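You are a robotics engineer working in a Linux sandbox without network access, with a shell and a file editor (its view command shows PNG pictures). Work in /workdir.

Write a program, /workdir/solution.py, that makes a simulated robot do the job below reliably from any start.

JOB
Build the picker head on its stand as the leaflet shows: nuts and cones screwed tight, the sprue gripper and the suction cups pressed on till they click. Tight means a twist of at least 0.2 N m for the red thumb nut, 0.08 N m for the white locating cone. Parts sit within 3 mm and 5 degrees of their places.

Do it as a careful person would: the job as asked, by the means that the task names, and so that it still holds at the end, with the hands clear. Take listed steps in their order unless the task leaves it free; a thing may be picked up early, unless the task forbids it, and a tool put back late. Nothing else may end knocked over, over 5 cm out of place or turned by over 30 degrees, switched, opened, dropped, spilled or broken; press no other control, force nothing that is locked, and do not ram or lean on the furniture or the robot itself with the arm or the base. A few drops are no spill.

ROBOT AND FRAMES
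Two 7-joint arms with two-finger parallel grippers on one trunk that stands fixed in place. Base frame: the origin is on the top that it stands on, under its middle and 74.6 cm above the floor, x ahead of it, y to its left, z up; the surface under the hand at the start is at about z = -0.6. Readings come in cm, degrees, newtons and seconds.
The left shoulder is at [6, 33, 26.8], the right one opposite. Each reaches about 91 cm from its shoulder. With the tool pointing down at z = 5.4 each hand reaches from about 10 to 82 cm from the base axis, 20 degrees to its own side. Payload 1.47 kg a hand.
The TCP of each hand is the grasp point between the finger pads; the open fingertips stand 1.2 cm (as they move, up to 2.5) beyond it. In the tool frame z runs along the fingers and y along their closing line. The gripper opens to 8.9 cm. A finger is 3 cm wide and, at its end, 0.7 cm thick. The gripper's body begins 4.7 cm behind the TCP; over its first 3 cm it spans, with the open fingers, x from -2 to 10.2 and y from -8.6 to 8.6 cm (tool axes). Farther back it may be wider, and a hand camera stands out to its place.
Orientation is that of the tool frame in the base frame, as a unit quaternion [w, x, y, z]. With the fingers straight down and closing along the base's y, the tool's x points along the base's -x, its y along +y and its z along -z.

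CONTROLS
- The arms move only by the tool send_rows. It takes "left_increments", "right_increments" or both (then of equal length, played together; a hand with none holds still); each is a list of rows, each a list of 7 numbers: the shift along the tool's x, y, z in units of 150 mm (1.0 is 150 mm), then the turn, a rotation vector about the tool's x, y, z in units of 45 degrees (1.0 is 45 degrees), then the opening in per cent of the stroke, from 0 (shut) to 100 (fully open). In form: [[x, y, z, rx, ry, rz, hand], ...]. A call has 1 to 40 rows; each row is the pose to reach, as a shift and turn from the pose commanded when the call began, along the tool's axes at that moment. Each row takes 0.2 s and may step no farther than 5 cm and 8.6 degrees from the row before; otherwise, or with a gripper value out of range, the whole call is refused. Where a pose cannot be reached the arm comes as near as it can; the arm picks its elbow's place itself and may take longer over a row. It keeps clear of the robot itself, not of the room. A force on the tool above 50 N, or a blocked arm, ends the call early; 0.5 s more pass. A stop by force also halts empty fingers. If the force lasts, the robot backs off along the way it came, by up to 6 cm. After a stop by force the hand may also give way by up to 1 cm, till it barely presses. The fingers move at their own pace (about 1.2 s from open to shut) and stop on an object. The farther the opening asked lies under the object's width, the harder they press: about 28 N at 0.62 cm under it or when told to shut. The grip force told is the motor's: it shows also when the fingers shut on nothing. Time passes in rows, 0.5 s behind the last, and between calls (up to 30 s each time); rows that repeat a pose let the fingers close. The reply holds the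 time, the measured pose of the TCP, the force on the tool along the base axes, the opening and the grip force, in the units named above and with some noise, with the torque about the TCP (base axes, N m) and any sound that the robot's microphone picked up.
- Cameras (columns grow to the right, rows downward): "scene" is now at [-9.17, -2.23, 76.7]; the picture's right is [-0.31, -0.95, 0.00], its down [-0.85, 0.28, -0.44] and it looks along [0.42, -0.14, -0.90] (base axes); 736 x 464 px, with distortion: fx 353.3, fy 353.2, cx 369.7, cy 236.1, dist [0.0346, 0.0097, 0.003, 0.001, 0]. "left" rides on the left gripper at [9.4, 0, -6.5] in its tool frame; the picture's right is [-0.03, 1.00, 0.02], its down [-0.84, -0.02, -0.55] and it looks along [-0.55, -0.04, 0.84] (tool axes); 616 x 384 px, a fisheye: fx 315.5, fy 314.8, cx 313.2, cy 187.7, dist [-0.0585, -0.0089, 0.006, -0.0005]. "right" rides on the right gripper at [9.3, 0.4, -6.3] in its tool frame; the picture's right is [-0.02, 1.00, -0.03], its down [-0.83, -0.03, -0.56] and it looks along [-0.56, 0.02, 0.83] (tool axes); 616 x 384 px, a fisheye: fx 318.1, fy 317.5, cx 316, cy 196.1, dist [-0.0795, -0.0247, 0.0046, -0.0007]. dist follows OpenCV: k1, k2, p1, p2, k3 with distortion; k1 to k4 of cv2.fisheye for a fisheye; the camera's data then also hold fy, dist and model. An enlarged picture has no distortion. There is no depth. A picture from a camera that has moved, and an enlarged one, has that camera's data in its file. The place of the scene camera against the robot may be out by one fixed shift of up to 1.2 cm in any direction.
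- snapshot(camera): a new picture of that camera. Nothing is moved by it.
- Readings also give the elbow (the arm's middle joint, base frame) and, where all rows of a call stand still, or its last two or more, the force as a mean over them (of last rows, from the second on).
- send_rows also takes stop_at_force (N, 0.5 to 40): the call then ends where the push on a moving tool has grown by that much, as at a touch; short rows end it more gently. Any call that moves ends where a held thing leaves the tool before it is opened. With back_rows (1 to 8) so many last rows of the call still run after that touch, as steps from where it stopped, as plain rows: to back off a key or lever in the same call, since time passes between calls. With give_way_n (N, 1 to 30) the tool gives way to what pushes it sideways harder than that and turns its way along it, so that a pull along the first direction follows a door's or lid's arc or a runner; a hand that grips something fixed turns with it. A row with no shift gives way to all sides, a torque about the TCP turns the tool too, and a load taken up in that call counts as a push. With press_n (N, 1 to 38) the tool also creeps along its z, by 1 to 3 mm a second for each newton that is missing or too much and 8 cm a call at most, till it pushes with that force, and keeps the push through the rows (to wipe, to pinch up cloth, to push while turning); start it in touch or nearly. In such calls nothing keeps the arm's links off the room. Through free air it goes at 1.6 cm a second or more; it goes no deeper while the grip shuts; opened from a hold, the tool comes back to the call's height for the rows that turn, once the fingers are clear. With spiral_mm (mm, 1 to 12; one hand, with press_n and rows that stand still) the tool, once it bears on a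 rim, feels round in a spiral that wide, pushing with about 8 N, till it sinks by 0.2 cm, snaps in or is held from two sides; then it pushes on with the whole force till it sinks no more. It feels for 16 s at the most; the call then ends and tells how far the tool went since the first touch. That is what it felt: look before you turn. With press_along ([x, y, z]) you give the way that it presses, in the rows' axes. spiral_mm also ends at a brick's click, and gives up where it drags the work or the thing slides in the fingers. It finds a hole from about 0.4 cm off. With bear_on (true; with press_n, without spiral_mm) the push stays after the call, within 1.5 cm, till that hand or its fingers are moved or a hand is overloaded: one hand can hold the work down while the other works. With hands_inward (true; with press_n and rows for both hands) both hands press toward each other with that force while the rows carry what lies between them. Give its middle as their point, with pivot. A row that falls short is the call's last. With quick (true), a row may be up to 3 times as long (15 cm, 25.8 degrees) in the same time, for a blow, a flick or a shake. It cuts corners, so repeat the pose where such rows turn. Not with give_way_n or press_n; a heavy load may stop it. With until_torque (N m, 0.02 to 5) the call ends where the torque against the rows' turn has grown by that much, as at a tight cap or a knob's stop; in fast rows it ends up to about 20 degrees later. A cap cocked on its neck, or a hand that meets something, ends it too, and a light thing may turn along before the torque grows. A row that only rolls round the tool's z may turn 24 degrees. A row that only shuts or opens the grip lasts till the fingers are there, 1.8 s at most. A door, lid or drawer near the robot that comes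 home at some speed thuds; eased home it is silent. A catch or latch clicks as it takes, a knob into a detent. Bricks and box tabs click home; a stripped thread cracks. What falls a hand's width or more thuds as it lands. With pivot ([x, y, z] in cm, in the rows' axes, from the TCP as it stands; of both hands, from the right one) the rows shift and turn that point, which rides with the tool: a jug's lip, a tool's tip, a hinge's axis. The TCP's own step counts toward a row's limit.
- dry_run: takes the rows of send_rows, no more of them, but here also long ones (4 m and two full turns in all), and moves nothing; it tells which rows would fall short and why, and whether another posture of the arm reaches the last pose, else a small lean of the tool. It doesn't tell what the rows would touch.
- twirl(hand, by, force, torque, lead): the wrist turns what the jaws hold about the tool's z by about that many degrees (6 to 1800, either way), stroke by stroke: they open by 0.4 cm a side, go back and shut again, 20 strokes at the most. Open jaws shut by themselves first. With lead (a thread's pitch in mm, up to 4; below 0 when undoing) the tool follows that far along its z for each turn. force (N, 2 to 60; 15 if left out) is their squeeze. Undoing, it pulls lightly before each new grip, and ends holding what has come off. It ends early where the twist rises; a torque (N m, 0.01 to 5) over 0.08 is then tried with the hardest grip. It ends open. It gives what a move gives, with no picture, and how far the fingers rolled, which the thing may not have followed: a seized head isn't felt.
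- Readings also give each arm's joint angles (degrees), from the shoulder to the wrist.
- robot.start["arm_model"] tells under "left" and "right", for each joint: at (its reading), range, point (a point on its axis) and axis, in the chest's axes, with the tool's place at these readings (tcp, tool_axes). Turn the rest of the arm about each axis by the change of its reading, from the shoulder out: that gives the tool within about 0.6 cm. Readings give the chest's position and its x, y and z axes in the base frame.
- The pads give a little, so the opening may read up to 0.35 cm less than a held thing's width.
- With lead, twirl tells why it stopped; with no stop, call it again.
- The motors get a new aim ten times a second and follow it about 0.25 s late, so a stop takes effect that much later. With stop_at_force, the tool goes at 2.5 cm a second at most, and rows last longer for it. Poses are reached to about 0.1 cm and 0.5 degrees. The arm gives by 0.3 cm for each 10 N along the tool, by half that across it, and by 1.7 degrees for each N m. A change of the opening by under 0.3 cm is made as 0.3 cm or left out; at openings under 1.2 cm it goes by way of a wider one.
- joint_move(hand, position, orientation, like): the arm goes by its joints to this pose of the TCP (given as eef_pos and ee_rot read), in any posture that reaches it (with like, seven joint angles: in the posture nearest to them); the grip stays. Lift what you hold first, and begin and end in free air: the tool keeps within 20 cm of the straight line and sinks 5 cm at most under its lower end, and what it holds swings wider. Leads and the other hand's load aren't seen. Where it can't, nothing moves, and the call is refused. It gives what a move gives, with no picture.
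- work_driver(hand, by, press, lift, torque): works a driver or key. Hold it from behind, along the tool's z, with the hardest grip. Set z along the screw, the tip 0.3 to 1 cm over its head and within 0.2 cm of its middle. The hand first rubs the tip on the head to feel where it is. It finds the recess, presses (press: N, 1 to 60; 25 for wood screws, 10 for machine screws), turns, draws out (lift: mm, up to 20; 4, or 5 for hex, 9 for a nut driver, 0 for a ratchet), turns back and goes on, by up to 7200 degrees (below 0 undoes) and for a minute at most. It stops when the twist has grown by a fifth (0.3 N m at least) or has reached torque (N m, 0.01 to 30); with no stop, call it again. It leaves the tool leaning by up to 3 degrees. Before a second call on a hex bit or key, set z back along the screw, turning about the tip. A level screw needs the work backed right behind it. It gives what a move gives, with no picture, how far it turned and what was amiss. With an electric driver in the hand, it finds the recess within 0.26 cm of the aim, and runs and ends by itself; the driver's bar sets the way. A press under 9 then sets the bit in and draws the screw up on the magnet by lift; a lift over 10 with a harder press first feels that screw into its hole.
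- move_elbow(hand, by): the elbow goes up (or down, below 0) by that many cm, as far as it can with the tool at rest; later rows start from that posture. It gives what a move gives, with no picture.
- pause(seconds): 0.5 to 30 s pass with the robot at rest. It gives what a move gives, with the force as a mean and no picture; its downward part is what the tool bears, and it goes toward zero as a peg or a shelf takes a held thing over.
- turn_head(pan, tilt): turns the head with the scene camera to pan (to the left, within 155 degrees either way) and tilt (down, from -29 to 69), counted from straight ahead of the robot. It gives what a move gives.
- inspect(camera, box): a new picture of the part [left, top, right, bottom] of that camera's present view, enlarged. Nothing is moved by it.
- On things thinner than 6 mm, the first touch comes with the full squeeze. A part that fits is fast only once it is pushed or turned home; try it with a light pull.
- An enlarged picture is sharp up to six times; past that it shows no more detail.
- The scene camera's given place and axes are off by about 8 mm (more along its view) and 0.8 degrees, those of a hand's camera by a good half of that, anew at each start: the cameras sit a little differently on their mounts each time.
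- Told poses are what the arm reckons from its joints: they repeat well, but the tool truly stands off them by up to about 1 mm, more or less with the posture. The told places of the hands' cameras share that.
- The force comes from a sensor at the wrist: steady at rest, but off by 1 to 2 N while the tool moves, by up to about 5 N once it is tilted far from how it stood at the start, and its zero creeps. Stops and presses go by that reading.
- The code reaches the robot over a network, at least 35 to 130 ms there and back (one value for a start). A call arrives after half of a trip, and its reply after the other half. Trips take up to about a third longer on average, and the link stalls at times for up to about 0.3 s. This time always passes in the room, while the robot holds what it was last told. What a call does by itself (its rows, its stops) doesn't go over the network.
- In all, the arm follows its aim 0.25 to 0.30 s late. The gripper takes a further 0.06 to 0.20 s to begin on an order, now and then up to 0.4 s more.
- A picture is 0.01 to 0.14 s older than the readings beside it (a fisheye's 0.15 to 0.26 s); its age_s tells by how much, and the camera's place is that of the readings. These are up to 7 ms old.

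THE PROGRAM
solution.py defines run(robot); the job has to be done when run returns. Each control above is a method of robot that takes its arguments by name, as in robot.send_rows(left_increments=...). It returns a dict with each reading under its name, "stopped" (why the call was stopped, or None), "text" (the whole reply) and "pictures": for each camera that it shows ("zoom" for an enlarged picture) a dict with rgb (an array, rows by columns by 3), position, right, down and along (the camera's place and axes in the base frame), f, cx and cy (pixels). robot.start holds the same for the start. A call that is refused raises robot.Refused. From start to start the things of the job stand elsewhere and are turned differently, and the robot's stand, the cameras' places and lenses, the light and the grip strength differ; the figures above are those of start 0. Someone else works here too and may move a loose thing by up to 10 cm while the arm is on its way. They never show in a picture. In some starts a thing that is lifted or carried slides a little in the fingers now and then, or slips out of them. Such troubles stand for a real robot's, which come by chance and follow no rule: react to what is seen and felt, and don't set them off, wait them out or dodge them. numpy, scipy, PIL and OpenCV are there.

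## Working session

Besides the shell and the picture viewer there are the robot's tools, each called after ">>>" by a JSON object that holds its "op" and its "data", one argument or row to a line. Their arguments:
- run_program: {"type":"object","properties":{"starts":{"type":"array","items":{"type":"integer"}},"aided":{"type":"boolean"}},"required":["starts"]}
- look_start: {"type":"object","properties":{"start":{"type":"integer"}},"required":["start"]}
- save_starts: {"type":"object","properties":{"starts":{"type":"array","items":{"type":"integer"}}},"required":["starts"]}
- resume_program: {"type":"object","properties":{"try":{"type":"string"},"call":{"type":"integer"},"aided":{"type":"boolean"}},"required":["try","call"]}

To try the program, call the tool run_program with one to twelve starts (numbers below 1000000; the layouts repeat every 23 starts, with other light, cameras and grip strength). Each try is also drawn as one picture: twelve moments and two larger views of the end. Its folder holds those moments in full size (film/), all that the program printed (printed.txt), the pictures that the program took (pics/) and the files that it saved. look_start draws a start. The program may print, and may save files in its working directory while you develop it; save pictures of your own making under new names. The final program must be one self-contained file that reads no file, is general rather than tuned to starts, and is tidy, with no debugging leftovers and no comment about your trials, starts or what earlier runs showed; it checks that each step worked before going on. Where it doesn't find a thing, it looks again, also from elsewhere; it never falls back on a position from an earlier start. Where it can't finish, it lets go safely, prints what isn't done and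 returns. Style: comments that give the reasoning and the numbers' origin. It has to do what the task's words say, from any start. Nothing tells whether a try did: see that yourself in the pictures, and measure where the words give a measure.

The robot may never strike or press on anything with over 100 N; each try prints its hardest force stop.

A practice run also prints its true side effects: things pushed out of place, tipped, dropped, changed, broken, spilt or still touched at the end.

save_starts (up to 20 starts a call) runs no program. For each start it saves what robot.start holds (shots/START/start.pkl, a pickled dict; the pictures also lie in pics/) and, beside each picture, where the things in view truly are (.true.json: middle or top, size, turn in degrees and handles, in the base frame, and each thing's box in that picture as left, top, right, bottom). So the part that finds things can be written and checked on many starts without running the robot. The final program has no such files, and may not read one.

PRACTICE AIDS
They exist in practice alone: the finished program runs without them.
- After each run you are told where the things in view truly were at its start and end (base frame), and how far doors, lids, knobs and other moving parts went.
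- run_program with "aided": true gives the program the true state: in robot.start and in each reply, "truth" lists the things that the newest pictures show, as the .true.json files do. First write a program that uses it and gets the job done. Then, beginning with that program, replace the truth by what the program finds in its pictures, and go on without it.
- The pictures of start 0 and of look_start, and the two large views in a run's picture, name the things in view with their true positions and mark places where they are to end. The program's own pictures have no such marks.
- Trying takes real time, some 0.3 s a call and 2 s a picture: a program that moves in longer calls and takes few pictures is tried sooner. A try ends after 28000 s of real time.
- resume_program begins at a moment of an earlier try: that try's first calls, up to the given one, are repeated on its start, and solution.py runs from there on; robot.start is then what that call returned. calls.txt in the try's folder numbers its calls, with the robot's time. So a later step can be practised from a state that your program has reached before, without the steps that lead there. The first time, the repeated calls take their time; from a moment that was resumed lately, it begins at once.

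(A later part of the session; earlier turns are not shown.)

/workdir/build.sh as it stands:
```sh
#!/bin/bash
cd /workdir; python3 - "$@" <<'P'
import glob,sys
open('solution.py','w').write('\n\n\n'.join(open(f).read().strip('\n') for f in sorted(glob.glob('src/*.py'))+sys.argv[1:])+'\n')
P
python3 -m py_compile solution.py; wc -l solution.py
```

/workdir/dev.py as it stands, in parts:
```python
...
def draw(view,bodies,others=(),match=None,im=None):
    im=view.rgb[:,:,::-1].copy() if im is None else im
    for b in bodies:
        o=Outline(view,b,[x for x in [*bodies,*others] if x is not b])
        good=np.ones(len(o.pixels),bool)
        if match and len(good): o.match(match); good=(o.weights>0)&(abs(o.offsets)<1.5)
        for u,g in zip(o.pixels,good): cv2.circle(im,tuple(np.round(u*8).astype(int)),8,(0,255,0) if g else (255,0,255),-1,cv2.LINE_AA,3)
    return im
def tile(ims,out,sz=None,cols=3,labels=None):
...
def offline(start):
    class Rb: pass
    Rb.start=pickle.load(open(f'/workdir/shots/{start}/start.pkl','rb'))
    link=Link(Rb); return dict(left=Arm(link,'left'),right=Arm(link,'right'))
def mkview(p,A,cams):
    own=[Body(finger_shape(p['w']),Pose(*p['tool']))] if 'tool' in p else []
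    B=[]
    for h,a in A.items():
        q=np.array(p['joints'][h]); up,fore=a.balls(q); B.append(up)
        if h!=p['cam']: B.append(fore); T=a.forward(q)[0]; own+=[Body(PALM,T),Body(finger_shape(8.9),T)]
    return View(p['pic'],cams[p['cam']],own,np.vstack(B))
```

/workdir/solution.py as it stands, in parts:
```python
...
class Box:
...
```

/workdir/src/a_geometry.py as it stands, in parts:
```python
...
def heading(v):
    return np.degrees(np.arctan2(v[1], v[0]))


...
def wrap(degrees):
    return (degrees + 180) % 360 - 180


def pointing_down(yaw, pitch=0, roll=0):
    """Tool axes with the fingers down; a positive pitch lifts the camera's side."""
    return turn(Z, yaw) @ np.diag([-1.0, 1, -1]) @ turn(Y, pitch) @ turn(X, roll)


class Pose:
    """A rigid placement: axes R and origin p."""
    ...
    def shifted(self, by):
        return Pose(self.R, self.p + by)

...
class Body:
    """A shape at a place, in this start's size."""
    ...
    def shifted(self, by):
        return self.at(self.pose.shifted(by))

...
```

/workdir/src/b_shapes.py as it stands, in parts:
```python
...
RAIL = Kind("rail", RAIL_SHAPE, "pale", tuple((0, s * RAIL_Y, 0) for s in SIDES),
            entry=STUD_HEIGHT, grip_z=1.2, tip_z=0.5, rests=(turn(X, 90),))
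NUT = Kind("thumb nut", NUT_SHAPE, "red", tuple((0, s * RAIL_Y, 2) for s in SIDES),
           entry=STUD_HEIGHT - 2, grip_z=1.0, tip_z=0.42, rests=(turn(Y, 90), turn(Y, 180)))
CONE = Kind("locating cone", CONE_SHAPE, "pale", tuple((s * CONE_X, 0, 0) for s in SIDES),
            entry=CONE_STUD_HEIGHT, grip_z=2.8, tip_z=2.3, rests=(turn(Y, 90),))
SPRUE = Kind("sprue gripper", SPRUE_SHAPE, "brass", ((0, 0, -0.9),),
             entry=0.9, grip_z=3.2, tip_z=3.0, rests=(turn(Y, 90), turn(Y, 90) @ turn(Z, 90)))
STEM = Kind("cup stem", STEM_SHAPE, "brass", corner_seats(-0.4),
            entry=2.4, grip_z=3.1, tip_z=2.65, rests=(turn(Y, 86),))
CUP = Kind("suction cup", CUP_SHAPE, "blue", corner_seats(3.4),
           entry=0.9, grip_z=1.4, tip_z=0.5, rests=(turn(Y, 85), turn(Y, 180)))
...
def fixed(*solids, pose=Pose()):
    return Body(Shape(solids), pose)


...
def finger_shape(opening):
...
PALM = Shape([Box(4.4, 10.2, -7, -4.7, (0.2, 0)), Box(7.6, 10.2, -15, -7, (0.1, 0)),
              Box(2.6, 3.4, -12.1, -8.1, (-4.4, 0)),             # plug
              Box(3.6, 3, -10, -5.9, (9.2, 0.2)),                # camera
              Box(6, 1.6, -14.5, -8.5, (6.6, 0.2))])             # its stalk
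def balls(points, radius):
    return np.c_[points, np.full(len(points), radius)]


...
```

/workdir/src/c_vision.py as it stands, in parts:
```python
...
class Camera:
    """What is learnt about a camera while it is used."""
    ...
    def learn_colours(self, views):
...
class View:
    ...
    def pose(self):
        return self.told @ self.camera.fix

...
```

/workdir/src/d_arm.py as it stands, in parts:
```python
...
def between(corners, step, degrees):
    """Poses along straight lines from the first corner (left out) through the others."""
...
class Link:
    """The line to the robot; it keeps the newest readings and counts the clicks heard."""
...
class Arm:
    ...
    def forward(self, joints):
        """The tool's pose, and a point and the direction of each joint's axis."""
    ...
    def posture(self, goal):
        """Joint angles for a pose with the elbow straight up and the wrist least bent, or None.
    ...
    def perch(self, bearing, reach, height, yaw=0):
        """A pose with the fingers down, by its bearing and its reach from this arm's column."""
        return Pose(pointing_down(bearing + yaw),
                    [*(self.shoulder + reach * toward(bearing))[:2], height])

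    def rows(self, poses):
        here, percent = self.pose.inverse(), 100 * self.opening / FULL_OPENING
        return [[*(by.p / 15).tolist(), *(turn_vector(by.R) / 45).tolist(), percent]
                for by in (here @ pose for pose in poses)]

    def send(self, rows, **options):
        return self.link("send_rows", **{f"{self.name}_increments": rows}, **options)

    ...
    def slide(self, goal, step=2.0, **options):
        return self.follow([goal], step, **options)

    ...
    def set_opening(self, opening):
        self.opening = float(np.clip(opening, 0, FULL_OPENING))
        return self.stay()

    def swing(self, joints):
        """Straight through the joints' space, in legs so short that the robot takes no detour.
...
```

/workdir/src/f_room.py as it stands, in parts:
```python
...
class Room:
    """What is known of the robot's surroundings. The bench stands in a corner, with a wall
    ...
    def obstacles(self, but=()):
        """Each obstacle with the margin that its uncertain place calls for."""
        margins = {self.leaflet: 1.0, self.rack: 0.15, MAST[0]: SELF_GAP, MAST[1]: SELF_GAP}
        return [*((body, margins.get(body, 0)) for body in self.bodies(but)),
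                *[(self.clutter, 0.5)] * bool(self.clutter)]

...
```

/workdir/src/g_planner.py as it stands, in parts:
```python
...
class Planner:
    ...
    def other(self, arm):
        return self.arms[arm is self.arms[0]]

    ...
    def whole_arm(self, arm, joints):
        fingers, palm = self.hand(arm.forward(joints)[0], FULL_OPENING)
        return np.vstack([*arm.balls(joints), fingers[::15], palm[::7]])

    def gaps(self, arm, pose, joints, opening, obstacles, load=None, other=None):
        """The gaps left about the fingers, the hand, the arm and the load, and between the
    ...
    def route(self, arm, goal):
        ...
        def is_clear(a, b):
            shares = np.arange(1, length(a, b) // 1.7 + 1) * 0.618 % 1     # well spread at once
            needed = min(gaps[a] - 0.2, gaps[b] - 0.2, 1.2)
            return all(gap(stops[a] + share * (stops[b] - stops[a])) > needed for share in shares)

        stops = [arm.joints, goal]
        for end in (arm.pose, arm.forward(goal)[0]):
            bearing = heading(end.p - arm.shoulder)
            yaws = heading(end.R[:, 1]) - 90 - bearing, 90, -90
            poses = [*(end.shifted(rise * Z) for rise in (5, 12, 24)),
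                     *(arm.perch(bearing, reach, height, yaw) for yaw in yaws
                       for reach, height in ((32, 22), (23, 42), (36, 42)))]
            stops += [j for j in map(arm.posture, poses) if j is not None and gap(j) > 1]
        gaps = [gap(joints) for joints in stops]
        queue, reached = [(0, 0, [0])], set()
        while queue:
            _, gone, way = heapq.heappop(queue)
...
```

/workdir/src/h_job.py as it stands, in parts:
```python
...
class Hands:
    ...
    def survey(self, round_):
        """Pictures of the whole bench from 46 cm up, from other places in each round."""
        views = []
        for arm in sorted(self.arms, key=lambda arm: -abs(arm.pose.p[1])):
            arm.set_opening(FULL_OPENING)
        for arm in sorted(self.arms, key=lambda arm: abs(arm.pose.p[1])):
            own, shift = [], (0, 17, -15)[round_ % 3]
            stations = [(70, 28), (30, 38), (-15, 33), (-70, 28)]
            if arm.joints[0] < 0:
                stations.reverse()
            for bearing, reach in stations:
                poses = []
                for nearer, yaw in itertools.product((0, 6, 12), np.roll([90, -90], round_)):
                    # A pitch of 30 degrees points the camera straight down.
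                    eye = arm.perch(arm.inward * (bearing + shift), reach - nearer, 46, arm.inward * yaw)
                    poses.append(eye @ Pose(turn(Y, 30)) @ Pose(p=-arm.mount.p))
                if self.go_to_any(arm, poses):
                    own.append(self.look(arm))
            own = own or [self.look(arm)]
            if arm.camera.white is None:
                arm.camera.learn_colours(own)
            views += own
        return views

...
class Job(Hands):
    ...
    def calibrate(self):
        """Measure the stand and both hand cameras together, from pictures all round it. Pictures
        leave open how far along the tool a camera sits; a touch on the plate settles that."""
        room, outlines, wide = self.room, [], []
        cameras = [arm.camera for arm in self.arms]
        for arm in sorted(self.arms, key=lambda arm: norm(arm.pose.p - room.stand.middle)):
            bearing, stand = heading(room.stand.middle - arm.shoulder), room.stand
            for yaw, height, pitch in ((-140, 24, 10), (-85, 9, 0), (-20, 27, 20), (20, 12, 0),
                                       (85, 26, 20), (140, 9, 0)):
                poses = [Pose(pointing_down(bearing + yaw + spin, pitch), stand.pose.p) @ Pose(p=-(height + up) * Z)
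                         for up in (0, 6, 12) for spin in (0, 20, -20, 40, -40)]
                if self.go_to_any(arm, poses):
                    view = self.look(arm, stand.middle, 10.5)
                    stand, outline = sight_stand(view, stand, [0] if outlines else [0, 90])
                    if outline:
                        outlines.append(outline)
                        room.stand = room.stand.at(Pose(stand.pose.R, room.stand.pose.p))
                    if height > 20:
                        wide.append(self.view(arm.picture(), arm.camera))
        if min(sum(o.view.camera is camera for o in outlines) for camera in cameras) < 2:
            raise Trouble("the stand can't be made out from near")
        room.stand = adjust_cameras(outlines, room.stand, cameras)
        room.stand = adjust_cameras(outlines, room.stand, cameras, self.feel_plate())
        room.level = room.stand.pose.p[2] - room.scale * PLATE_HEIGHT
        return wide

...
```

```bash
cd /workdir && python3 - <<'E'
s=open('dev.py').read()
s=s.replace("""        q=np.array(p['joints'][h]); up,fore=a.balls(q); B.append(up)
        if h!=p['cam']: B.append(fore); T=a.forward(q)[0]; own+=[Body(PALM,T),Body(finger_shape(8.9),T)]""","""        q=np.array(p['joints'][h]); g=a.balls(q); B+=g[:2]
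        if h!=p['cam']: B+=g[2:]; T=a.forward(q)[0]; own+=[Body(PALM,T),Body(finger_shape(8.9),T)]""")
open('dev.py','w').write(s)
E
time python3 tmp/p2.py 0 2
```

```text
0 lack [0, 0, 0, 0, 0, 0] True 11.6 1.3 leaf [0.6 1.7] 2.5
   rail 0.6/0 rail 0.5/0 pper 0.5/90 cone 0.6/90 cone 0.6/90 stem 0.4/0 stem 0.5/0 stem 0.5/0 stem 0.5/0  nut 0.6/0  nut 0.6/0  cup 0.6/0  cup 0.6/0  cup 0.6/0  cup 0.8/0
2 lack [0, 0, 0, 0, 0, 0] True 18.0 2.2 leaf [-0.5  0.2] -0.4
   rail 0.6/0 rail 0.4/0 pper 0.1/90 cone 0.0/90 cone 0.3/90 stem 0.4/0 stem 0.3/0 stem 0.3/0 stem 0.4/0  nut 0.4/0  nut 0.3/0  cup 0.4/0  cup 0.3/0  cup 0.4/0  cup 0.3/0
real	0m39.778s
user	0m39.643s
sys	0m0.628s
```

View /workdir/start0/pics/000_scene.png

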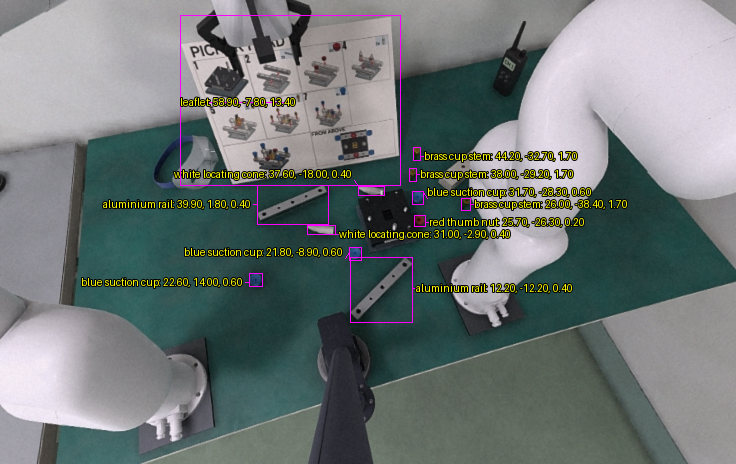

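```bash
cd /workdir && (python3 tmp/p2.py 4 5 6 > tmp/o1.txt 2>&1 &  python3 tmp/p2.py 9 10 11 > tmp/o2.txt 2>&1; wait); cat tmp/o1.txt tmp/o2.txt; cat xlib.py | head -40; ls runs | tail -5; ls runs/011_start0
```

```text
4 lack [0, 0, 0, 0, 0, 0] True 12.5 1.6 leaf [-1.  -0.5] -2.3
   rail 0.4/0 rail 25.0/90 pper 0.5/90 cone 32.9/90 cone 0.3/90 stem 0.1/0 stem 0.6/0 stem 0.3/0 stem 0.5/0  nut 0.3/0  nut 0.5/0  cup 0.4/0  cup 0.5/0  cup 0.6/0  cup 0.5/0
5 lack [0, 0, 0, 0, 0, 0] True 11.8 1.3 leaf [ 0.7 -0.6] -0.6
   rail 0.4/0 rail 0.3/0 pper 0.4/90 cone 0.6/90 cone 0.6/90 stem 0.9/0 stem 0.9/0 stem 0.8/0 stem 0.8/0  nut 0.7/0  nut 0.6/0  cup 0.4/0  cup 0.3/0  cup 0.7/0  cup 0.5/0
6 lack [0, 0, 0, 0, 0, 0] True 13.8 1.6 leaf [ 0.2 -0.1] -0.3
   rail 0.7/0 rail 0.6/90 pper 0.8/90 cone 28.5/90 cone 31.4/90 stem 0.6/0 stem 1.4/86 stem 0.8/0 stem 1.0/0  nut 0.8/0  nut 0.4/90  cup 0.8/0  cup 0.5/0  cup 0.3/0  cup 0.7/0
9 lack [0, 0, 0, 0, 0, 0] True 12.0 1.4 leaf [0.3 0.2] 1.4
   rail 0.1/0 rail 0.6/0 pper 0.1/90 cone 0.2/90 cone 0.3/90 stem 0.3/0 stem 0.2/0 stem 0.3/0 stem 0.3/0  nut 0.6/90  nut 0.2/0  cup 0.1/0  cup 0.2/0  cup 0.1/0  cup 0.2/0
10 lack [0, 0, 0, 0, 0, 0] True 12.6 1.5 leaf [-0.1  0.5] -0.7
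   rail 0.8/90 rail 0.7/0 pper 0.1/90 cone 0.8/90 cone 0.8/90 stem 0.4/0 stem 0.2/0 stem 0.1/0 stem 0.2/0  nut 0.8/0  nut 0.3/0  cup 0.2/0  cup 0.2/0  cup 0.2/0  cup 0.1/0
11 lack [0, 0, 0, 0, 0, 0] True 11.7 1.2 leaf [ 0.1 -0.2] 0.3
   rail 0.1/0 rail 0.1/0 pper 0.6/90 cone 0.2/90 cone 0.2/90 stem 0.2/0 stem 0.3/0 stem 0.2/0 stem 0.1/0  nut 0.1/0  nut 0.1/0  cup 0.1/0  cup 0.1/0  cup 0.1/0  cup 0.4/0
import pickle,time
LOG=open('log.txt','w'); PICS=[]
np.set_printoptions(precision=2,suppress=True,linewidth=200)
def say(*a): print(*a,file=LOG,flush=True)
def brief(arm,r,tag=''):
    h=arm.name; t=[l for l in r['text'].split('\n') if not l.startswith(('left_','right_','chest','head','time','left joints','right joints','stopped','stops so'))]
    say(tag,r['time'],r[h+'_eef_pos'],'F',r[h+'_contact_force'],'M',r[h+'_moment'],'w',r[h+'_gripper_width'],r[h+'_grasp_force'],(r['stopped'] or '').split('; the commanded')[0],t or '')
class Lab:
    def __init__(s,robot):
        s.robot=robot
        if 'arm_model' not in robot.start or 'left' not in robot.start.get('pictures',{}):
            for h in('left','right'): robot.start.setdefault('pictures',{})[h]=robot.snapshot(camera=h)['pictures'][h]
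        s.link=Link(robot); s.L=Arm(s.link,'left'); s.R=Arm(s.link,'right')
        s.L.fix=Pose().nudged(np.array([.187,.389,-.03,-.226,-.212,-.181])); s.R.fix=Pose().nudged(np.array([-.167,-.506,-.08,-.021,.283,.429]))
        s.k=1.003; s.tz=-.63; s.stand=Body(STAND,Pose(turn(Z,87.46),[27.8,-18.77,3.78]),s.k)
    def go(s,a,P):
        q=a.posture(P); r=a.travel(a.arc(a.pose,P)); say('   go',q.round(),a.joints.round(),round(norm(a.pose.p-P.p),2),'elbow',round(norm(a.forward(q)[1][3]-a.reading('elbow')),1))
        if r['stopped']: brief(a,r,'go')
    def look(s,a,p=None,r=None,tag='',body=None):
        s.link('pause',seconds=.5); v=a.look(p,r); pic=list(s.link.readings['pictures'].values())[0]
        PICS.append(dict(cam=a.name,pic=pic,tag=tag,tool=(a.pose.R,a.pose.p),w=a.width,truth=s.link.readings.get('truth'),joints={h:s.link.readings[h+'_joint angles'] for h in ('left','right')},body=body and (body.pose.R,body.pose.p))); pickle.dump(PICS,open('pics.pkl','wb')); return v
    def truth(s,name,near):
        T=[t for t in s.link.readings.get('truth',[]) if name in t['name']]
        if T: t=min(T,key=lambda t:norm(np.array(t['centre'])-near)); say('  truth',t['name'],t['centre'],t['yaw'],t['tilt'],t['foot_top_z'],{k:v for k,v in t.items() if k not in('name','centre','yaw','tilt','foot_top_z','size','box')})
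    def pick(s,a,body,yaw,width,tipz,squeeze=.62,dx=0):
        def grasp(b):
            R=pointing_down(yaw if yaw is not None else 0)
            if b.shape in(RAIL_SHAPE,SPRUE_SHAPE): y=heading(b.pose.R[:,0]); R=pointing_down(y if abs(wrap(y-yaw))<90 else y+180)
            return Pose(R,b.pose.p+Z*(tipz+fingertip(width))+R[:,0]*dx)
        s.go(a,grasp(body).shifted(Z*17)); a.opening=width+1.4; a.slide(grasp(body).shifted(Z*8))
        v=s.look(a,body.middle,body.radius*1.2,'pre',body)
        b,sc=fit_body([v],body,[.3,.3,.02,.01,.01,3],[s.stand]); say('fit',b.pose.p-body.pose.p,round(sc,2))
        G=grasp(b); brief(a,a.slide(G.shifted(Z*3)),'over'); brief(a,a.slide(G,.5,stop_at_force=6),'down'); say('   want',G.p)
        brief(a,a.set_opening(width-squeeze),'shut'); hold=a.pose.inverse()@b.pose
        brief(a,a.slide(a.pose.shifted(Z*17)),'up'); return b,hold
    def inhand(s,a,b,hold):
        b=b.at(a.pose@hold); v=s.look(a,b.middle,b.radius*1.2,'held',b)
        c,sc=fit_body([v],b,[.2,.1,.2,1,5,1],[],a.pose.R); h=a.pose.inverse()@c.pose
        say('inhand',hold.p,h.p,turn_vector(h.R@hold.R.T),round(sc,2)); return h
    def put(s,a,b,hold,pose,width,lift=16):
011_start2
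011_start4
011_start5
011_start6
011_start9
calls.txt
film
film.png
log.txt
pics
pics.pkl
printed.txt
solution.py
```

```bash
cd /workdir && cat > tmp/p3.py <<'E'
exec(open('/workdir/dev.py').read())
NAMES={'rail':RAIL,'nut':NUT,'cone':CONE,'gripper':SPRUE,'stem':STEM,'cup':CUP}
def load(s):
    A=offline(s); cams={h:Camera() for h in('left','right','scene')}
    P=[p for p in pickle.load(open(f'runs/009_start{s}/pics.pkl','rb'))+pickle.load(open(f'runs/011_start{s}/pics.pkl','rb')) if p['tag'] in('survey','scene')]
    V=[mkview(p,A,cams) for p in P]
    for h,c in cams.items(): c.learn_colours([v for v in V if v.camera is c])
    T=list({t['name']+str(np.round(t['centre'])):t for p in P[:8] for t in p['truth']}.values())
    return A,cams,P,V,T
if __name__=='__main__':
  s=int(sys.argv[1]); A,cams,P,V,T=load(s); room=pickle.load(open(f'tmp/room{s}.pkl','rb'))
  for p in room.loose[:5]+[room.rack]: print(getattr(p,'kind',None) and p.kind.name,p.middle)
  for t in T:
    if any(w in t['name'] for w in('rail','cone','rack','gog')): print(t['name'],t['centre'])
  tile([draw(v,room.loose+[room.rack,room.stand,room.leaflet]) for v in V[:8]],'tmp/o.png',cols=3)
E
python3 tmp/p3.py 6
```

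```text
rail [17.594 22.045  0.564]
rail [36.295 19.441  0.663]
sprue gripper [ 16.718 -24.856   0.567]
locating cone [-12.338   5.032   0.566]
locating cone [-12.846  10.056   0.566]
None [ 34.941 -27.551   0.953]
aluminium rail [17.2, 21.5, 0.5]
aluminium rail [36.0, 18.9, 0.5]
white locating cone [28.8, -16.5, 0.5]
white locating cone [13.5, -7.1, 0.5]
safety goggles [53.8, 48.7, 3.5]
stem rack [35.8, -27.3, 0.9]
```

View /workdir/tmp/o.png

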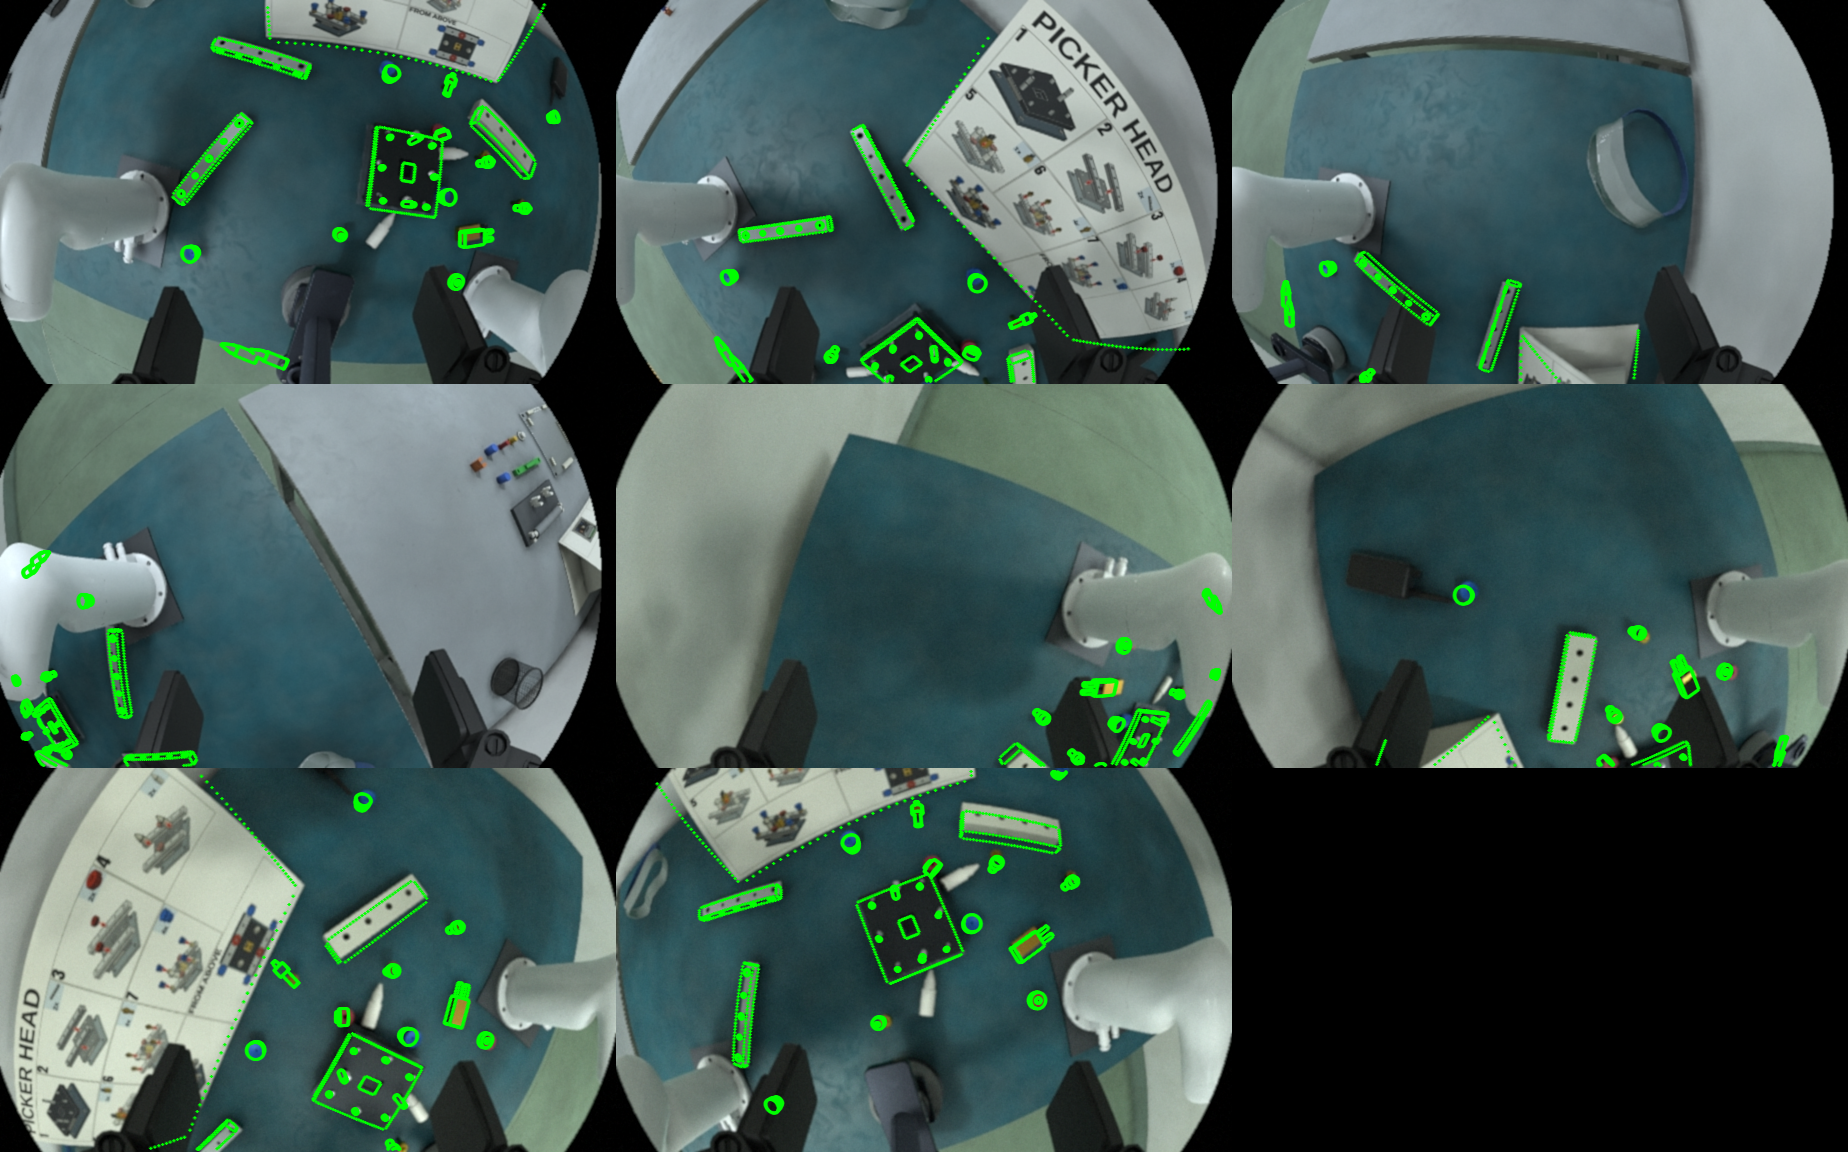

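```bash
cd /workdir && df -h . | tail -1; du -sh runs; ls runs/011_start0/pics | head -30 | tr '\n' ' '; head -20 runs/011_start0/calls.txt | cut -c1-160; grep -h -i "dry\|fall short" runs/*/log.txt runs/*/printed.txt | head -8 | cut -c1-300; python3 - <<'E'
import pickle
s=pickle.load(open('/workdir/shots/0/start.pkl','rb'));print(list(s.keys())); print(s['text'][:200])
E
```

```text
/dev/vda        252G  2.0G   80G   3% /
401M	runs
000_left.json 000_left.png 000_right.json 000_right.png 000_scene.json 000_scene.png 003_scene.json 003_scene.png 006_scene.json 006_scene.png 009_scene.json 009_scene.png 017_left.json 017_left.png 021_left.json 021_left.png 024_left.json 024_left.png 028_left.json 028_left.png 031_left.json 031_left.png 1 1.5 s turn_head
2 2.6 s pause
3 2.7 s snapshot
4 4.5 s turn_head
5 5.6 s pause
6 5.7 s snapshot
7 7.4 s turn_head
8 8.5 s pause
9 8.6 s snapshot
10 10.4 s turn_head
11 11.5 s send_rows
12 12.5 s send_rows
13 15.0 s joint_move
14 17.6 s joint_move
15 18.7 s pause
16 18.8 s snapshot
17 20.1 s joint_move
18 21.2 s pause
19 21.4 s snapshot
20 23.2 s joint_move
{'stopped': None, 'text': 'right hand would fall short: row 8, 9, 10 (row 8: joint 2, 4 at its end (1 is at the shoulder); short by 1.5 cm and 0.0 degrees; no clear posture reaches the last pose from here)', 'right hand would fall short': 'row 8, 9, 10 (row 8: joint 2, 4 at its end (1 is at the shou
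['stopped', 'text', 'time', 'left_eef_pos', 'left_ee_rot', 'left_contact_force', 'left_moment', 'left_gripper_width', 'left_grasp_force', 'left_joint angles', 'left_elbow', 'right_eef_pos', 'right_ee_rot', 'right_contact_force', 'right_moment', 'right_gripper_width', 'right_grasp_force', 'right_joint angles', 'right_elbow', 'chest position', 'chest axes', 'head pan, tilt', 'pictures', 'arm_model']
time: 0.0
left_eef_pos: [46.25, -2.19, 35.18]
left_ee_rot: [0.0, 0.0, 1.0, 0.0]
left_contact_force: [0.0, 0.0, 0.0]
left_moment: [0.0, 0.0, 0.0]
left_gripper_width: 8.88
left_grasp_force: 0.1
left_joi
```

```bash
cd /workdir && grep -h -B1 -A1 -i "twirl\|rolled" runs/00[5-8]*/log.txt | cut -c1-330 | head -40; grep -h -i "twirl" runs/00[5-8]*/calls.txt; sed -n 40,80p xlib.py | cut -c1-260
```

```text
  truth red thumb nut [25.7, -26.3, 0.2] 30.0 0 [-0.6, 1.0] {}
twirl 198.8 [32.62, -19.03, 8.44] F [-0.2, -0.3, -0.4] M [0.04, -0.03, 0.01] w 1.41 0.0  ['stops so far: 1, the hardest at 68 N', 'fingers rolled: 980.0', 'strokes: 6']
  truth red thumb nut [25.7, -26.3, 0.2] 30.0 0 [-0.6, 1.0] {}
twirl 235.8 [32.61, -18.97, 8.49] F [-0.1, -0.2, -0.7] M [0.02, -0.02, 0.01] w 1.45 0.0 the twist at the wrist rose to the torque asked for ['stops so far: 1, the hardest at 68 N', 'fingers rolled: 183.0', 'strokes: 4', 'stopped: the twist at the wrist rose to the torque asked for']
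  truth red thumb nut [25.7, -26.3, 0.2] 30.0 0 [-0.6, 1.0] {}
twirl 266.7 [32.63, -18.98, 8.51] F [-0.2, 0.0, -0.5] M [-0.01, -0.04, 0.0] w 1.45 0.2 it turns too hard, or the strokes slip, at about 0.25 N m ['stops so far: 1, the hardest at 68 N', 'fingers rolled: 173.0', 'strokes: 4', 'stopped: it turns too hard, or the strokes slip, at about 0.25 N m']
  truth red thumb nut [25.7, -26.3, 0.2] 30.0 0 [-0.6, 1.0] {}
twirl 318.4 [32.55, -18.96, 8.53] F [-0.1, 0.0, -0.7] M [0.0, -0.01, 0.0] w 1.45 0.0 it turns too hard, or the strokes slip, at about 0.24 N m ['stops so far: 1, the hardest at 68 N', 'fingers rolled: 323.0', 'strokes: 7', 'stopped: it turns too hard, or the strokes slip, at about 0.24 N m']
  truth red thumb nut [25.7, -26.3, 0.2] 30.0 0 [-0.6, 1.0] {}
--
  truth red thumb nut [32.6, -19.0, 7.3] 30.0 0 [6.4, 8.1] {}
twirl 181.7 [32.63, -19.05, 9.09] F [0.0, -0.1, 0.2] M [0.03, 0.0, 0.0] w 3.89 0.0  ['fingers rolled: 1060.0', 'strokes: 7']
  truth red thumb nut [32.6, -19.0, 6.9] 48.0 0 [6.1, 7.7] {}
twirl 262.0 [32.58, -19.01, 8.87] F [-0.2, 0.0, 0.3] M [0.02, -0.04, -0.02] w 3.93 0.0 the twist at the wrist rose to the torque asked for ['fingers rolled: 864.0', 'strokes: 8']
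  truth red thumb nut [32.6, -19.0, 6.6] -117.0 0 [5.8, 7.4] {}
--
  truth white locating cone [28.0, -14.4, 7.4] -147.0 0 [4.1, 10.7] {}
twirl 246.2 [27.95, -14.43, 8.64] F [-0.1, 0.2, 0.3] M [-0.01, -0.02, -0.01] w 3.09 0.1 the twist at the wrist rose to the torque asked for ['fingers rolled: 1159.0', 'strokes: 8']
  truth white locating cone [28.0, -14.4, 7.1] 120.0 0 [3.8, 10.4] {}
76 198.8 s twirl
79 235.8 s twirl
82 266.7 s twirl
85 318.4 s twirl
77 181.7 s twirl
80 262.0 s twirl
100 246.2 s twirl
    def put(s,a,b,hold,pose,width,lift=16):
        T=pose@hold.inverse(); s.go(a,T.shifted(Z*16)); a.slide(T.shifted(Z*3)); h=s.inhand(a,b,hold); T=pose@h.inverse(); a.slide(T.shifted(Z*.6))
        brief(a,a.slide(T.shifted(-Z*.4),.15,stop_at_force=3),'put'); say('   want',T.p); b=b.at(a.pose@h); a.set_opening(width+1.4); a.slide(a.pose.shifted(-a.pose.axis*4),1); a.slide(a.pose.shifted(Z*lift)); return b.at(Pose(turn_onto(b.pose.axis,Z)@b.pose.R
    def lying(s,a,b,width,gz):
        R=pointing_down(heading(b.pose.axis)+180,-27)
        def grasp(b): R=pointing_down(heading(b.pose.axis)+180,-27); return Pose(R,b.point([0,0,gz])-R@[.6,0,fingertip(width)-.45])
        s.go(a,grasp(b).shifted(Z*17)); a.opening=width+1.4; a.slide(grasp(b).shifted(Z*8))
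        v=s.look(a,b.middle,b.radius*1.2,'pre',b); c,sc=fit_body([v],b,[.3,.3,.02,.01,.01,3],[s.stand]); say('fit',c.pose.p-b.pose.p,round(sc,2)); G=grasp(c)
        brief(a,a.slide(G,.5,stop_at_force=6),'down'); brief(a,a.set_opening(width-.62),'shut'); hold=a.pose.inverse()@c.pose; a.slide(a.pose.shifted(Z*17)); return c,hold
    def align(s,a,b,hold,local,yaw,gap,built,ref=None):
        seat=s.stand.pose@Pose(p=np.array(local)*s.k); R=pointing_down(yaw); T=Pose(R,seat.p-R@hold.p)
        s.go(a,Pose(R,[*T.p[:2],21])); a.slide(T.shifted(Z*(gap+2.5)),1.5)
        h=s.inhand(a,b,hold); ref=ref or s.stand
        v=s.look(a,ref.middle,ref.radius*1.1,'ref',ref); st,sc=fit_body([v],ref,[.2,.2,.1,.1,.1,.3],[b.at(a.pose@h),*[x for x in built if x is not ref]]); say('ref',st.pose.p-ref.pose.p,round(sc,2))
        T=Pose(R,seat.p+st.pose.p-ref.pose.p-R@h.p); say('T',T.p)
        for i in range(2): brief(a,a.slide(T.shifted(Z*(gap+.3)),.5),'over')
        return T,seat
```

```bash
cd /workdir && cat > harness.py <<'E'
import pickle,time,traceback,sys,functools
LOG=open('log.txt','w'); REC=open('rec.pkl','wb'); DEPTH=[0]; NCALL=[0]; CPU=[time.process_time()]
np.set_printoptions(precision=2,suppress=True,linewidth=200)
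def say(*a): print(' '*DEPTH[0]+' '.join(map(str,a)),file=LOG,flush=True)
def fmt(x):
    if isinstance(x,Part): return f'{x.kind.name.split()[-1]}@{fmt(x.middle)}/{x.lean:.0f}'
    if isinstance(x,Body): return f'body@{fmt(x.pose.p)}y{heading(x.pose.R[:,0]):.1f}k{x.scale:.3f}'
    if isinstance(x,Reach): return f'{x.arm.name[0].upper()}{fmt(x.pose)}o{x.opening:.1f}c{x.cost:.1f}'
    if isinstance(x,Pose): return f'{fmt(x.p)}y{wrap(heading(x.R[:,1])-90):.0f}p{np.degrees(np.arcsin(np.clip(x.R[2,0],-1,1))):.0f}'
    if isinstance(x,Grip): return f'G({x.yaw:.0f},{x.pitch:.0f},{x.aside})'
    if isinstance(x,Arm): return x.name[0].upper()
    if isinstance(x,View): return 'view'
    if isinstance(x,Kind): return x.name
    if isinstance(x,np.ndarray): return '['+' '.join(f'{v:.2f}' if len(x)<7 else f'{v:.0f}' for v in x.ravel()[:9])+']'
    if isinstance(x,(list,tuple)): return '('+' '.join(map(fmt,x[:16]))+')' if not (x and isinstance(x[0],View)) else f'{len(x)}views'
    if isinstance(x,(float,np.floating)): return f'{x:.2f}'
    return str(x)[:60]
_call=Link.__call__
def _logged(self,control,**a):
    cpu=time.process_time()-CPU[0]
    h=a.get('hand') or a.get('camera') or ('left' if 'left_increments' in a else 'right' if 'right_increments' in a else '')
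    opt={k:v for k,v in a.items() if k not in('hand','camera','left_increments','right_increments','position','orientation','like')}
    try: r=_call(self,control,**a)
    except self.robot.Refused as e:
        pickle.dump((control,a,str(e)),REC); REC.flush(); say('. REFUSED',control,h,a.get('position'),str(e)[:200]); CPU[0]=time.process_time(); raise
    NCALL[0]+=1
    pickle.dump((control,a,{**r,'pictures':{k:{**p,'rgb':cv2.imencode('.png',np.asarray(p['rgb'],np.uint8),[cv2.IMWRITE_PNG_COMPRESSION,1])[1]} for k,p in r.get('pictures',{}).items()}}),REC); REC.flush()
    t=[l for l in r['text'].split('\n') if not l.startswith(('left_','right_','chest','head','time','stopped','stops so'))]
    line=[f'. {NCALL[0]}',r.get('time',''),f'cpu{cpu:.0f}' if cpu>1.5 else '',control.replace('send_rows','rows'),h[:1].upper(),len(a.get(h+'_increments',[])) or '',opt or '']
    if control in('send_rows','joint_move','twirl'): line+=[fmt(np.array(r[h+'_eef_pos'])),'F',r[h+'_contact_force'],'w',r[h+'_gripper_width'],r[h+'_grasp_force']]
    if control in('joint_move','twirl'): line+=[fmt(np.array(r[h+'_joint angles']))]
    if control=='joint_move' and abs(np.array(r[h+'_joint angles'])-a['like']).max()>5: line+=['UNLIKE',fmt(np.array(a['like']))]
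    if r['stopped']: line+=['STOP:',r['stopped'].split('; the commanded')[0]]
    if control not in('snapshot','inspect'): line+=[t or '']
    if control!='pause' or t or cpu>1.5: say(*[x for x in line if x!=''])
    CPU[0]=time.process_time()
    return r
Link.__call__=_logged
def trace(cls,*names,enter=True,nargs=9):
    for name in names:
        f=getattr(cls,name,None) if cls else globals().get(name)
        if f is None: continue
        def make(f,name):
            @functools.wraps(f)
            def g(*a,**k):
                args=' '.join(fmt(x) for x in a[bool(cls):][:nargs] if not callable(x) or isinstance(x,Pose))
                if enter: say('>',name,args)
                DEPTH[0]+=1
                try: r=f(*a,**k)
                except Trouble as e:
                    DEPTH[0]-=1
                    if not getattr(e,'said',0): say('!',name,'TROUBLE',e); e.said=1
                    raise
                DEPTH[0]-=1
                if r is not None or not enter: say('<',name,'' if enter else args,'=',fmt(r))
                return r
            return g
        if cls: setattr(cls,name,make(f,name))
        else: globals()[name]=make(f,name)
E
cat > x2.py <<'E'
def run(robot):
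    j=Job(robot); L,R=j.arms
    def dry(a,goal,step=.5):
        P=between([a.pose,goal],step,7); r=j.link('dry_run',**{a.name+'_increments':a.rows(P)})
        import re; m=re.search(r'row (\d+)',r['text'])
        if m:
            p=P[int(m.group(1))-1]; q=a.posture(p); pl=Planner(Room(fixed(Box(400,400,-1,0))),j.arms); pl.room.level=-9; o=pl.other(a)
            say('   first bad',fmt(p),None if q is None else np.round(list(pl.gaps(a,p,q,a.opening,pl.room.obstacles(),None,pl.whole_arm(o,o.joints))),2))
    def go(a,p): a.swing(a.posture(p))
    go(L,L.perch(20,32,42,90)); go(R,R.perch(-45,35,40,0))
    R.set_opening(3)
    dry(R,R.pose.shifted(-3*Z))
    for yaw,by in ((0,90),(0,400),(150,400),(-150,400)):
        go(R,R.perch(-45,35,40,yaw))
        try: j.link('twirl',hand='right',by=by,force=15,torque=.3,lead=1.25)
        except robot.Refused: pass
    R.set_opening(3)
    # own column: camera toward it (yaw 0), side (90), away (170)
    for yaw in (0,90,160):
        go(R,R.perch(-60,30,12,yaw)); dry(R,R.perch(-60,11,12,yaw))
    for yaw in (80,-80):
        try:
            go(R,R.perch(-60,30,12,yaw)); go(R,R.perch(-60,19,12,yaw)); j.link('twirl',hand='right',by=400,force=15,torque=.3,lead=1.25); go(R,R.perch(-60,30,12,yaw))
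        except Exception as e: say('EXC',repr(e))
    # mast
    go(R,R.perch(-60,30,35,90)); go(R,R.perch(50,30,35,90)); R.set_opening(3)
    for yaw in (-60,30,120):
        try:
            go(R,Pose(pointing_down(yaw+10),[12,-14,20]).shifted([8,0,0])); dry(R,Pose(R.pose.R,[2,-2,20]),.6)
        except Exception as e: say('EXC',repr(e))
    for yaw in (-35+75,-35-75):
        try:
            go(R,Pose(pointing_down(yaw),[22,-10,20])); R.set_opening(1); R.slide(Pose(pointing_down(yaw),[6,-6.5,20])); j.link('twirl',hand='right',by=400,force=15,torque=.3,lead=1.25);  R.slide(Pose(pointing_down(yaw),[22,-10,20]))
        except Exception as e: say('EXC',repr(e))
E
./build.sh harness.py x2.py
```

```text
2171 solution.py
```

>>> {"op": "run_program", "data": {
  "starts": [0],
  "aided": true
}}

```text
start 0: the program crashed; ended at 4 s after 2 calls; force stops 0; side effects: none; picture: runs/012_start0/film.png
truly, at the start (base frame, cm): aluminium rail middle [12.2, -12.2, 0.4], turned -62.0 degrees; aluminium rail middle [39.9, 1.8, 0.4], turned 99.0 degrees; brass cup stem middle [44.2, -32.7, 1.7], turned 104.0 degrees; brass cup stem middle [25.2, -52.1, 1.7], turned -31.0 degrees; brass cup stem middle [26.0, -38.4, 1.7], turned 128.0 degrees; brass cup stem middle [38.0, -29.2, 1.7], turned 24.0 degrees; red thumb nut middle [25.7, -26.3, 0.2], turned 30.0 degrees; white locating cone middle [37.6, -18.0, 0.4], turned 56.0 degrees; red thumb nut middle [16.0, -46.4, 0.2], turned 168.0 degrees; white locating cone middle [31.0, -2.9, 0.4], turned 62.0 degrees; blue suction cup middle [22.6, 14.0, 0.6], turned 105.0 degrees; blue suction cup middle [31.7, -28.3, 0.6], turned 29.0 degrees; blue suction cup middle [21.8, -8.9, 0.6], turned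 -5.0 degrees; blue suction cup middle [29.4, -42.8, 0.6], turned -91.0 degrees; sprue gripper middle [37.3, -56.9, 0.4], turned -48.0 degrees; leaflet middle [58.9, -7.8, 13.4], turned -96.0 degrees
truly, at the end (base frame, cm): aluminium rail middle [12.2, -12.2, 0.4], turned -62.0 degrees; aluminium rail middle [39.9, 1.8, 0.4], turned 99.0 degrees; brass cup stem middle [44.2, -32.7, 1.7], turned 104.0 degrees; brass cup stem middle [25.2, -52.1, 1.7], turned -31.0 degrees; brass cup stem middle [26.0, -38.4, 1.7], turned 128.0 degrees; brass cup stem middle [38.0, -29.2, 1.7], turned 24.0 degrees; red thumb nut middle [25.7, -26.3, 0.2], turned 30.0 degrees; white locating cone middle [37.6, -18.0, 0.4], turned 56.0 degrees; red thumb nut middle [16.0, -46.4, 0.2], turned 168.0 degrees; white locating cone middle [31.0, -2.9, 0.4], turned 62.0 degrees; blue suction cup middle [22.6, 14.0, 0.6], turned 105.0 degrees; blue suction cup middle [31.7, -28.3, 0.6], turned 29.0 degrees; blue suction cup middle [21.8, -8.9, 0.6], turned -5.0 degrees; blue suction cup middle [29.4, -42.8, 0.6], turned -91.0 degrees; sprue gripper middle [37.3, -56.9, 0.4], turned -48.0 degrees
Traceback (most recent call last):
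  File "solution.py", line 2147, in run
    go(L,L.perch(20,32,42,90)); go(R,R.perch(-45,35,40,0))
                                ~~^^^^^^^^^^^^^^^^^^^^^^^^
  File "solution.py", line 2146, in go
    def go(a,p): a.swing(a.posture(p))
                 ~~~~~~~^^^^^^^^^^^^^^
  File "solution.py", line 916, in swing
    count = int(abs(joints - start)[:6].max() / 45) + 1
                    ~~~~~~~^~~~~~~
TypeError: unsupported operand type(s) for -: 'NoneType' and 'float'
```

```bash
cd /workdir && python3 - <<'E'
def sub(f,a,b,n=1):
    s=open(f).read(); assert s.count(a)>=1,(f,a); open(f,'w').write(s.replace(a,b))
sub('src/d_arm.py','''        """A pose with the fingers down, by its bearing and its reach from this arm's column."""
        return Pose(pointing_down(bearing + yaw),''','''        """A pose with the fingers down, by its bearing and its reach from this arm's column.
        At yaw 0 the camera is on the far side, and the last joint in the middle of its range."""
        return Pose(pointing_down(bearing + 180 + yaw),''')
sub('src/g_planner.py','yaws = heading(end.R[:, 1]) - 90 - bearing, 90, -90','yaws = heading(end.R[:, 1]) + 90 - bearing, 90, -90')
sub('src/h_job.py','np.roll([90, -90], round_)','np.roll([-90, 90], round_)')
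sub('src/h_job.py','pointing_down(bearing + yaw + spin, pitch)','pointing_down(bearing + 180 + yaw + spin, pitch)')
sub('x2.py','for yaw in (0,90,160):','for yaw in (160,90,0):')
sub('x2.py','for yaw in (80,-80):','for yaw in (100,-100):')
E
cat > ed.py <<'E'
def sub(f,a,b):
    f=f if '/' in f or f.endswith('.py') else __import__('glob').glob(f'/workdir/src/{f}_*.py')[0]
    s=open(f).read(); assert s.count(a)==1,(f,s.count(a),a); open(f,'w').write(s.replace(a,b))
E
python3 - <<'E'
exec(open('/workdir/dev.py').read())
A=offline(0);R=A['right']
for p in [R.perch(-45,35,40,y) for y in(0,150,-150)]+[R.perch(-60,r,12,y) for r in (30,19) for y in(160,90,0,100,-100)]+[Pose(pointing_down(y+10),[20,-14,20]) for y in (-60,30,120)]+[Pose(pointing_down(y),[22,-10,20]) for y in (40,-110)]: print(R.posture(p))
E
```

```text
[-45.    -22.942  -0.    111.072   0.     91.87    0.   ]
[ -45.     -22.942   -0.     111.072   -0.      91.87  -150.   ]
[-45.    -22.942  -0.    111.072  -0.     91.87  150.   ]
[ -60.     -24.028   -0.     159.549   -0.      44.479 -160.   ]
[-60.    -24.028  -0.    159.549   0.     44.479 -90.   ]
[-60.    -24.028  -0.    159.549   0.     44.479   0.   ]
[ -60.     -24.028   -0.     159.549    0.      44.479 -100.   ]
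[-60.    -24.028  -0.    159.549   0.     44.479 100.   ]
[ -60.     -58.757   -0.     177.704   -0.      61.053 -160.   ]
[-60.    -58.757  -0.    177.704  -0.     61.053 -90.   ]
[-60.    -58.757  -0.    177.704  -0.     61.053   0.   ]
[ -60.     -58.757   -0.     177.704   -0.      61.053 -100.   ]
[-60.    -58.757  -0.    177.704  -0.     61.053 100.   ]
[ 53.602 -49.167   0.    160.498   0.     68.669 -76.4  ]
[  53.601  -49.167    0.     160.498   -0.      68.669 -166.398]
[ 53.602 -49.167   0.    160.498   0.     68.669 103.6  ]
[  55.164  -37.463    0.     154.32     0.001   63.142 -164.837]
[ 55.164 -37.463   0.    154.32   -0.     63.142 -14.835]
```

```bash
cd /workdir && ./build.sh harness.py x2.py
```

```text
2172 solution.py
```

>>> {"op": "run_program", "data": {
  "starts": [0],
  "aided": true
}}

```text
start 0: the program ran to its end; ended at 113 s after 50 calls; force stops 0; side effects: none; picture: runs/013_start0/film.png
truly, at the start (base frame, cm): aluminium rail middle [12.2, -12.2, 0.4], turned -62.0 degrees; aluminium rail middle [39.9, 1.8, 0.4], turned 99.0 degrees; brass cup stem middle [44.2, -32.7, 1.7], turned 104.0 degrees; brass cup stem middle [25.2, -52.1, 1.7], turned -31.0 degrees; brass cup stem middle [26.0, -38.4, 1.7], turned 128.0 degrees; brass cup stem middle [38.0, -29.2, 1.7], turned 24.0 degrees; red thumb nut middle [25.7, -26.3, 0.2], turned 30.0 degrees; white locating cone middle [37.6, -18.0, 0.4], turned 56.0 degrees; red thumb nut middle [16.0, -46.4, 0.2], turned 168.0 degrees; white locating cone middle [31.0, -2.9, 0.4], turned 62.0 degrees; blue suction cup middle [22.6, 14.0, 0.6], turned 105.0 degrees; blue suction cup middle [31.7, -28.3, 0.6], turned 29.0 degrees; blue suction cup middle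 [21.8, -8.9, 0.6], turned -5.0 degrees; blue suction cup middle [29.4, -42.8, 0.6], turned -91.0 degrees; sprue gripper middle [37.3, -56.9, 0.4], turned -48.0 degrees; leaflet middle [58.9, -7.8, 13.4], turned -96.0 degrees
truly, at the end (base frame, cm): aluminium rail middle [12.2, -12.2, 0.4], turned -62.0 degrees; aluminium rail middle [39.9, 1.8, 0.4], turned 99.0 degrees; brass cup stem middle [44.2, -32.7, 1.7], turned 104.0 degrees; brass cup stem middle [25.2, -52.1, 1.7], turned -31.0 degrees; brass cup stem middle [26.0, -38.4, 1.7], turned 128.0 degrees; brass cup stem middle [38.0, -29.2, 1.7], turned 24.0 degrees; red thumb nut middle [25.7, -26.3, 0.2], turned 30.0 degrees; white locating cone middle [37.6, -18.0, 0.4], turned 56.0 degrees; red thumb nut middle [16.0, -46.4, 0.2], turned 168.0 degrees; white locating cone middle [31.0, -2.9, 0.4], turned 62.0 degrees; blue suction cup middle [22.6, 14.0, 0.6], turned 105.0 degrees; blue suction cup middle [31.7, -28.3, 0.6], turned 29.0 degrees; blue suction cup middle [21.8, -8.9, 0.6], turned -5.0 degrees; blue suction cup middle [29.4, -42.8, 0.6], turned -91.0 degrees; sprue gripper middle [37.3, -56.9, 0.4], turned -48.0 degrees; leaflet middle [58.9, -7.8, 13.4], turned -96.0 degrees
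```

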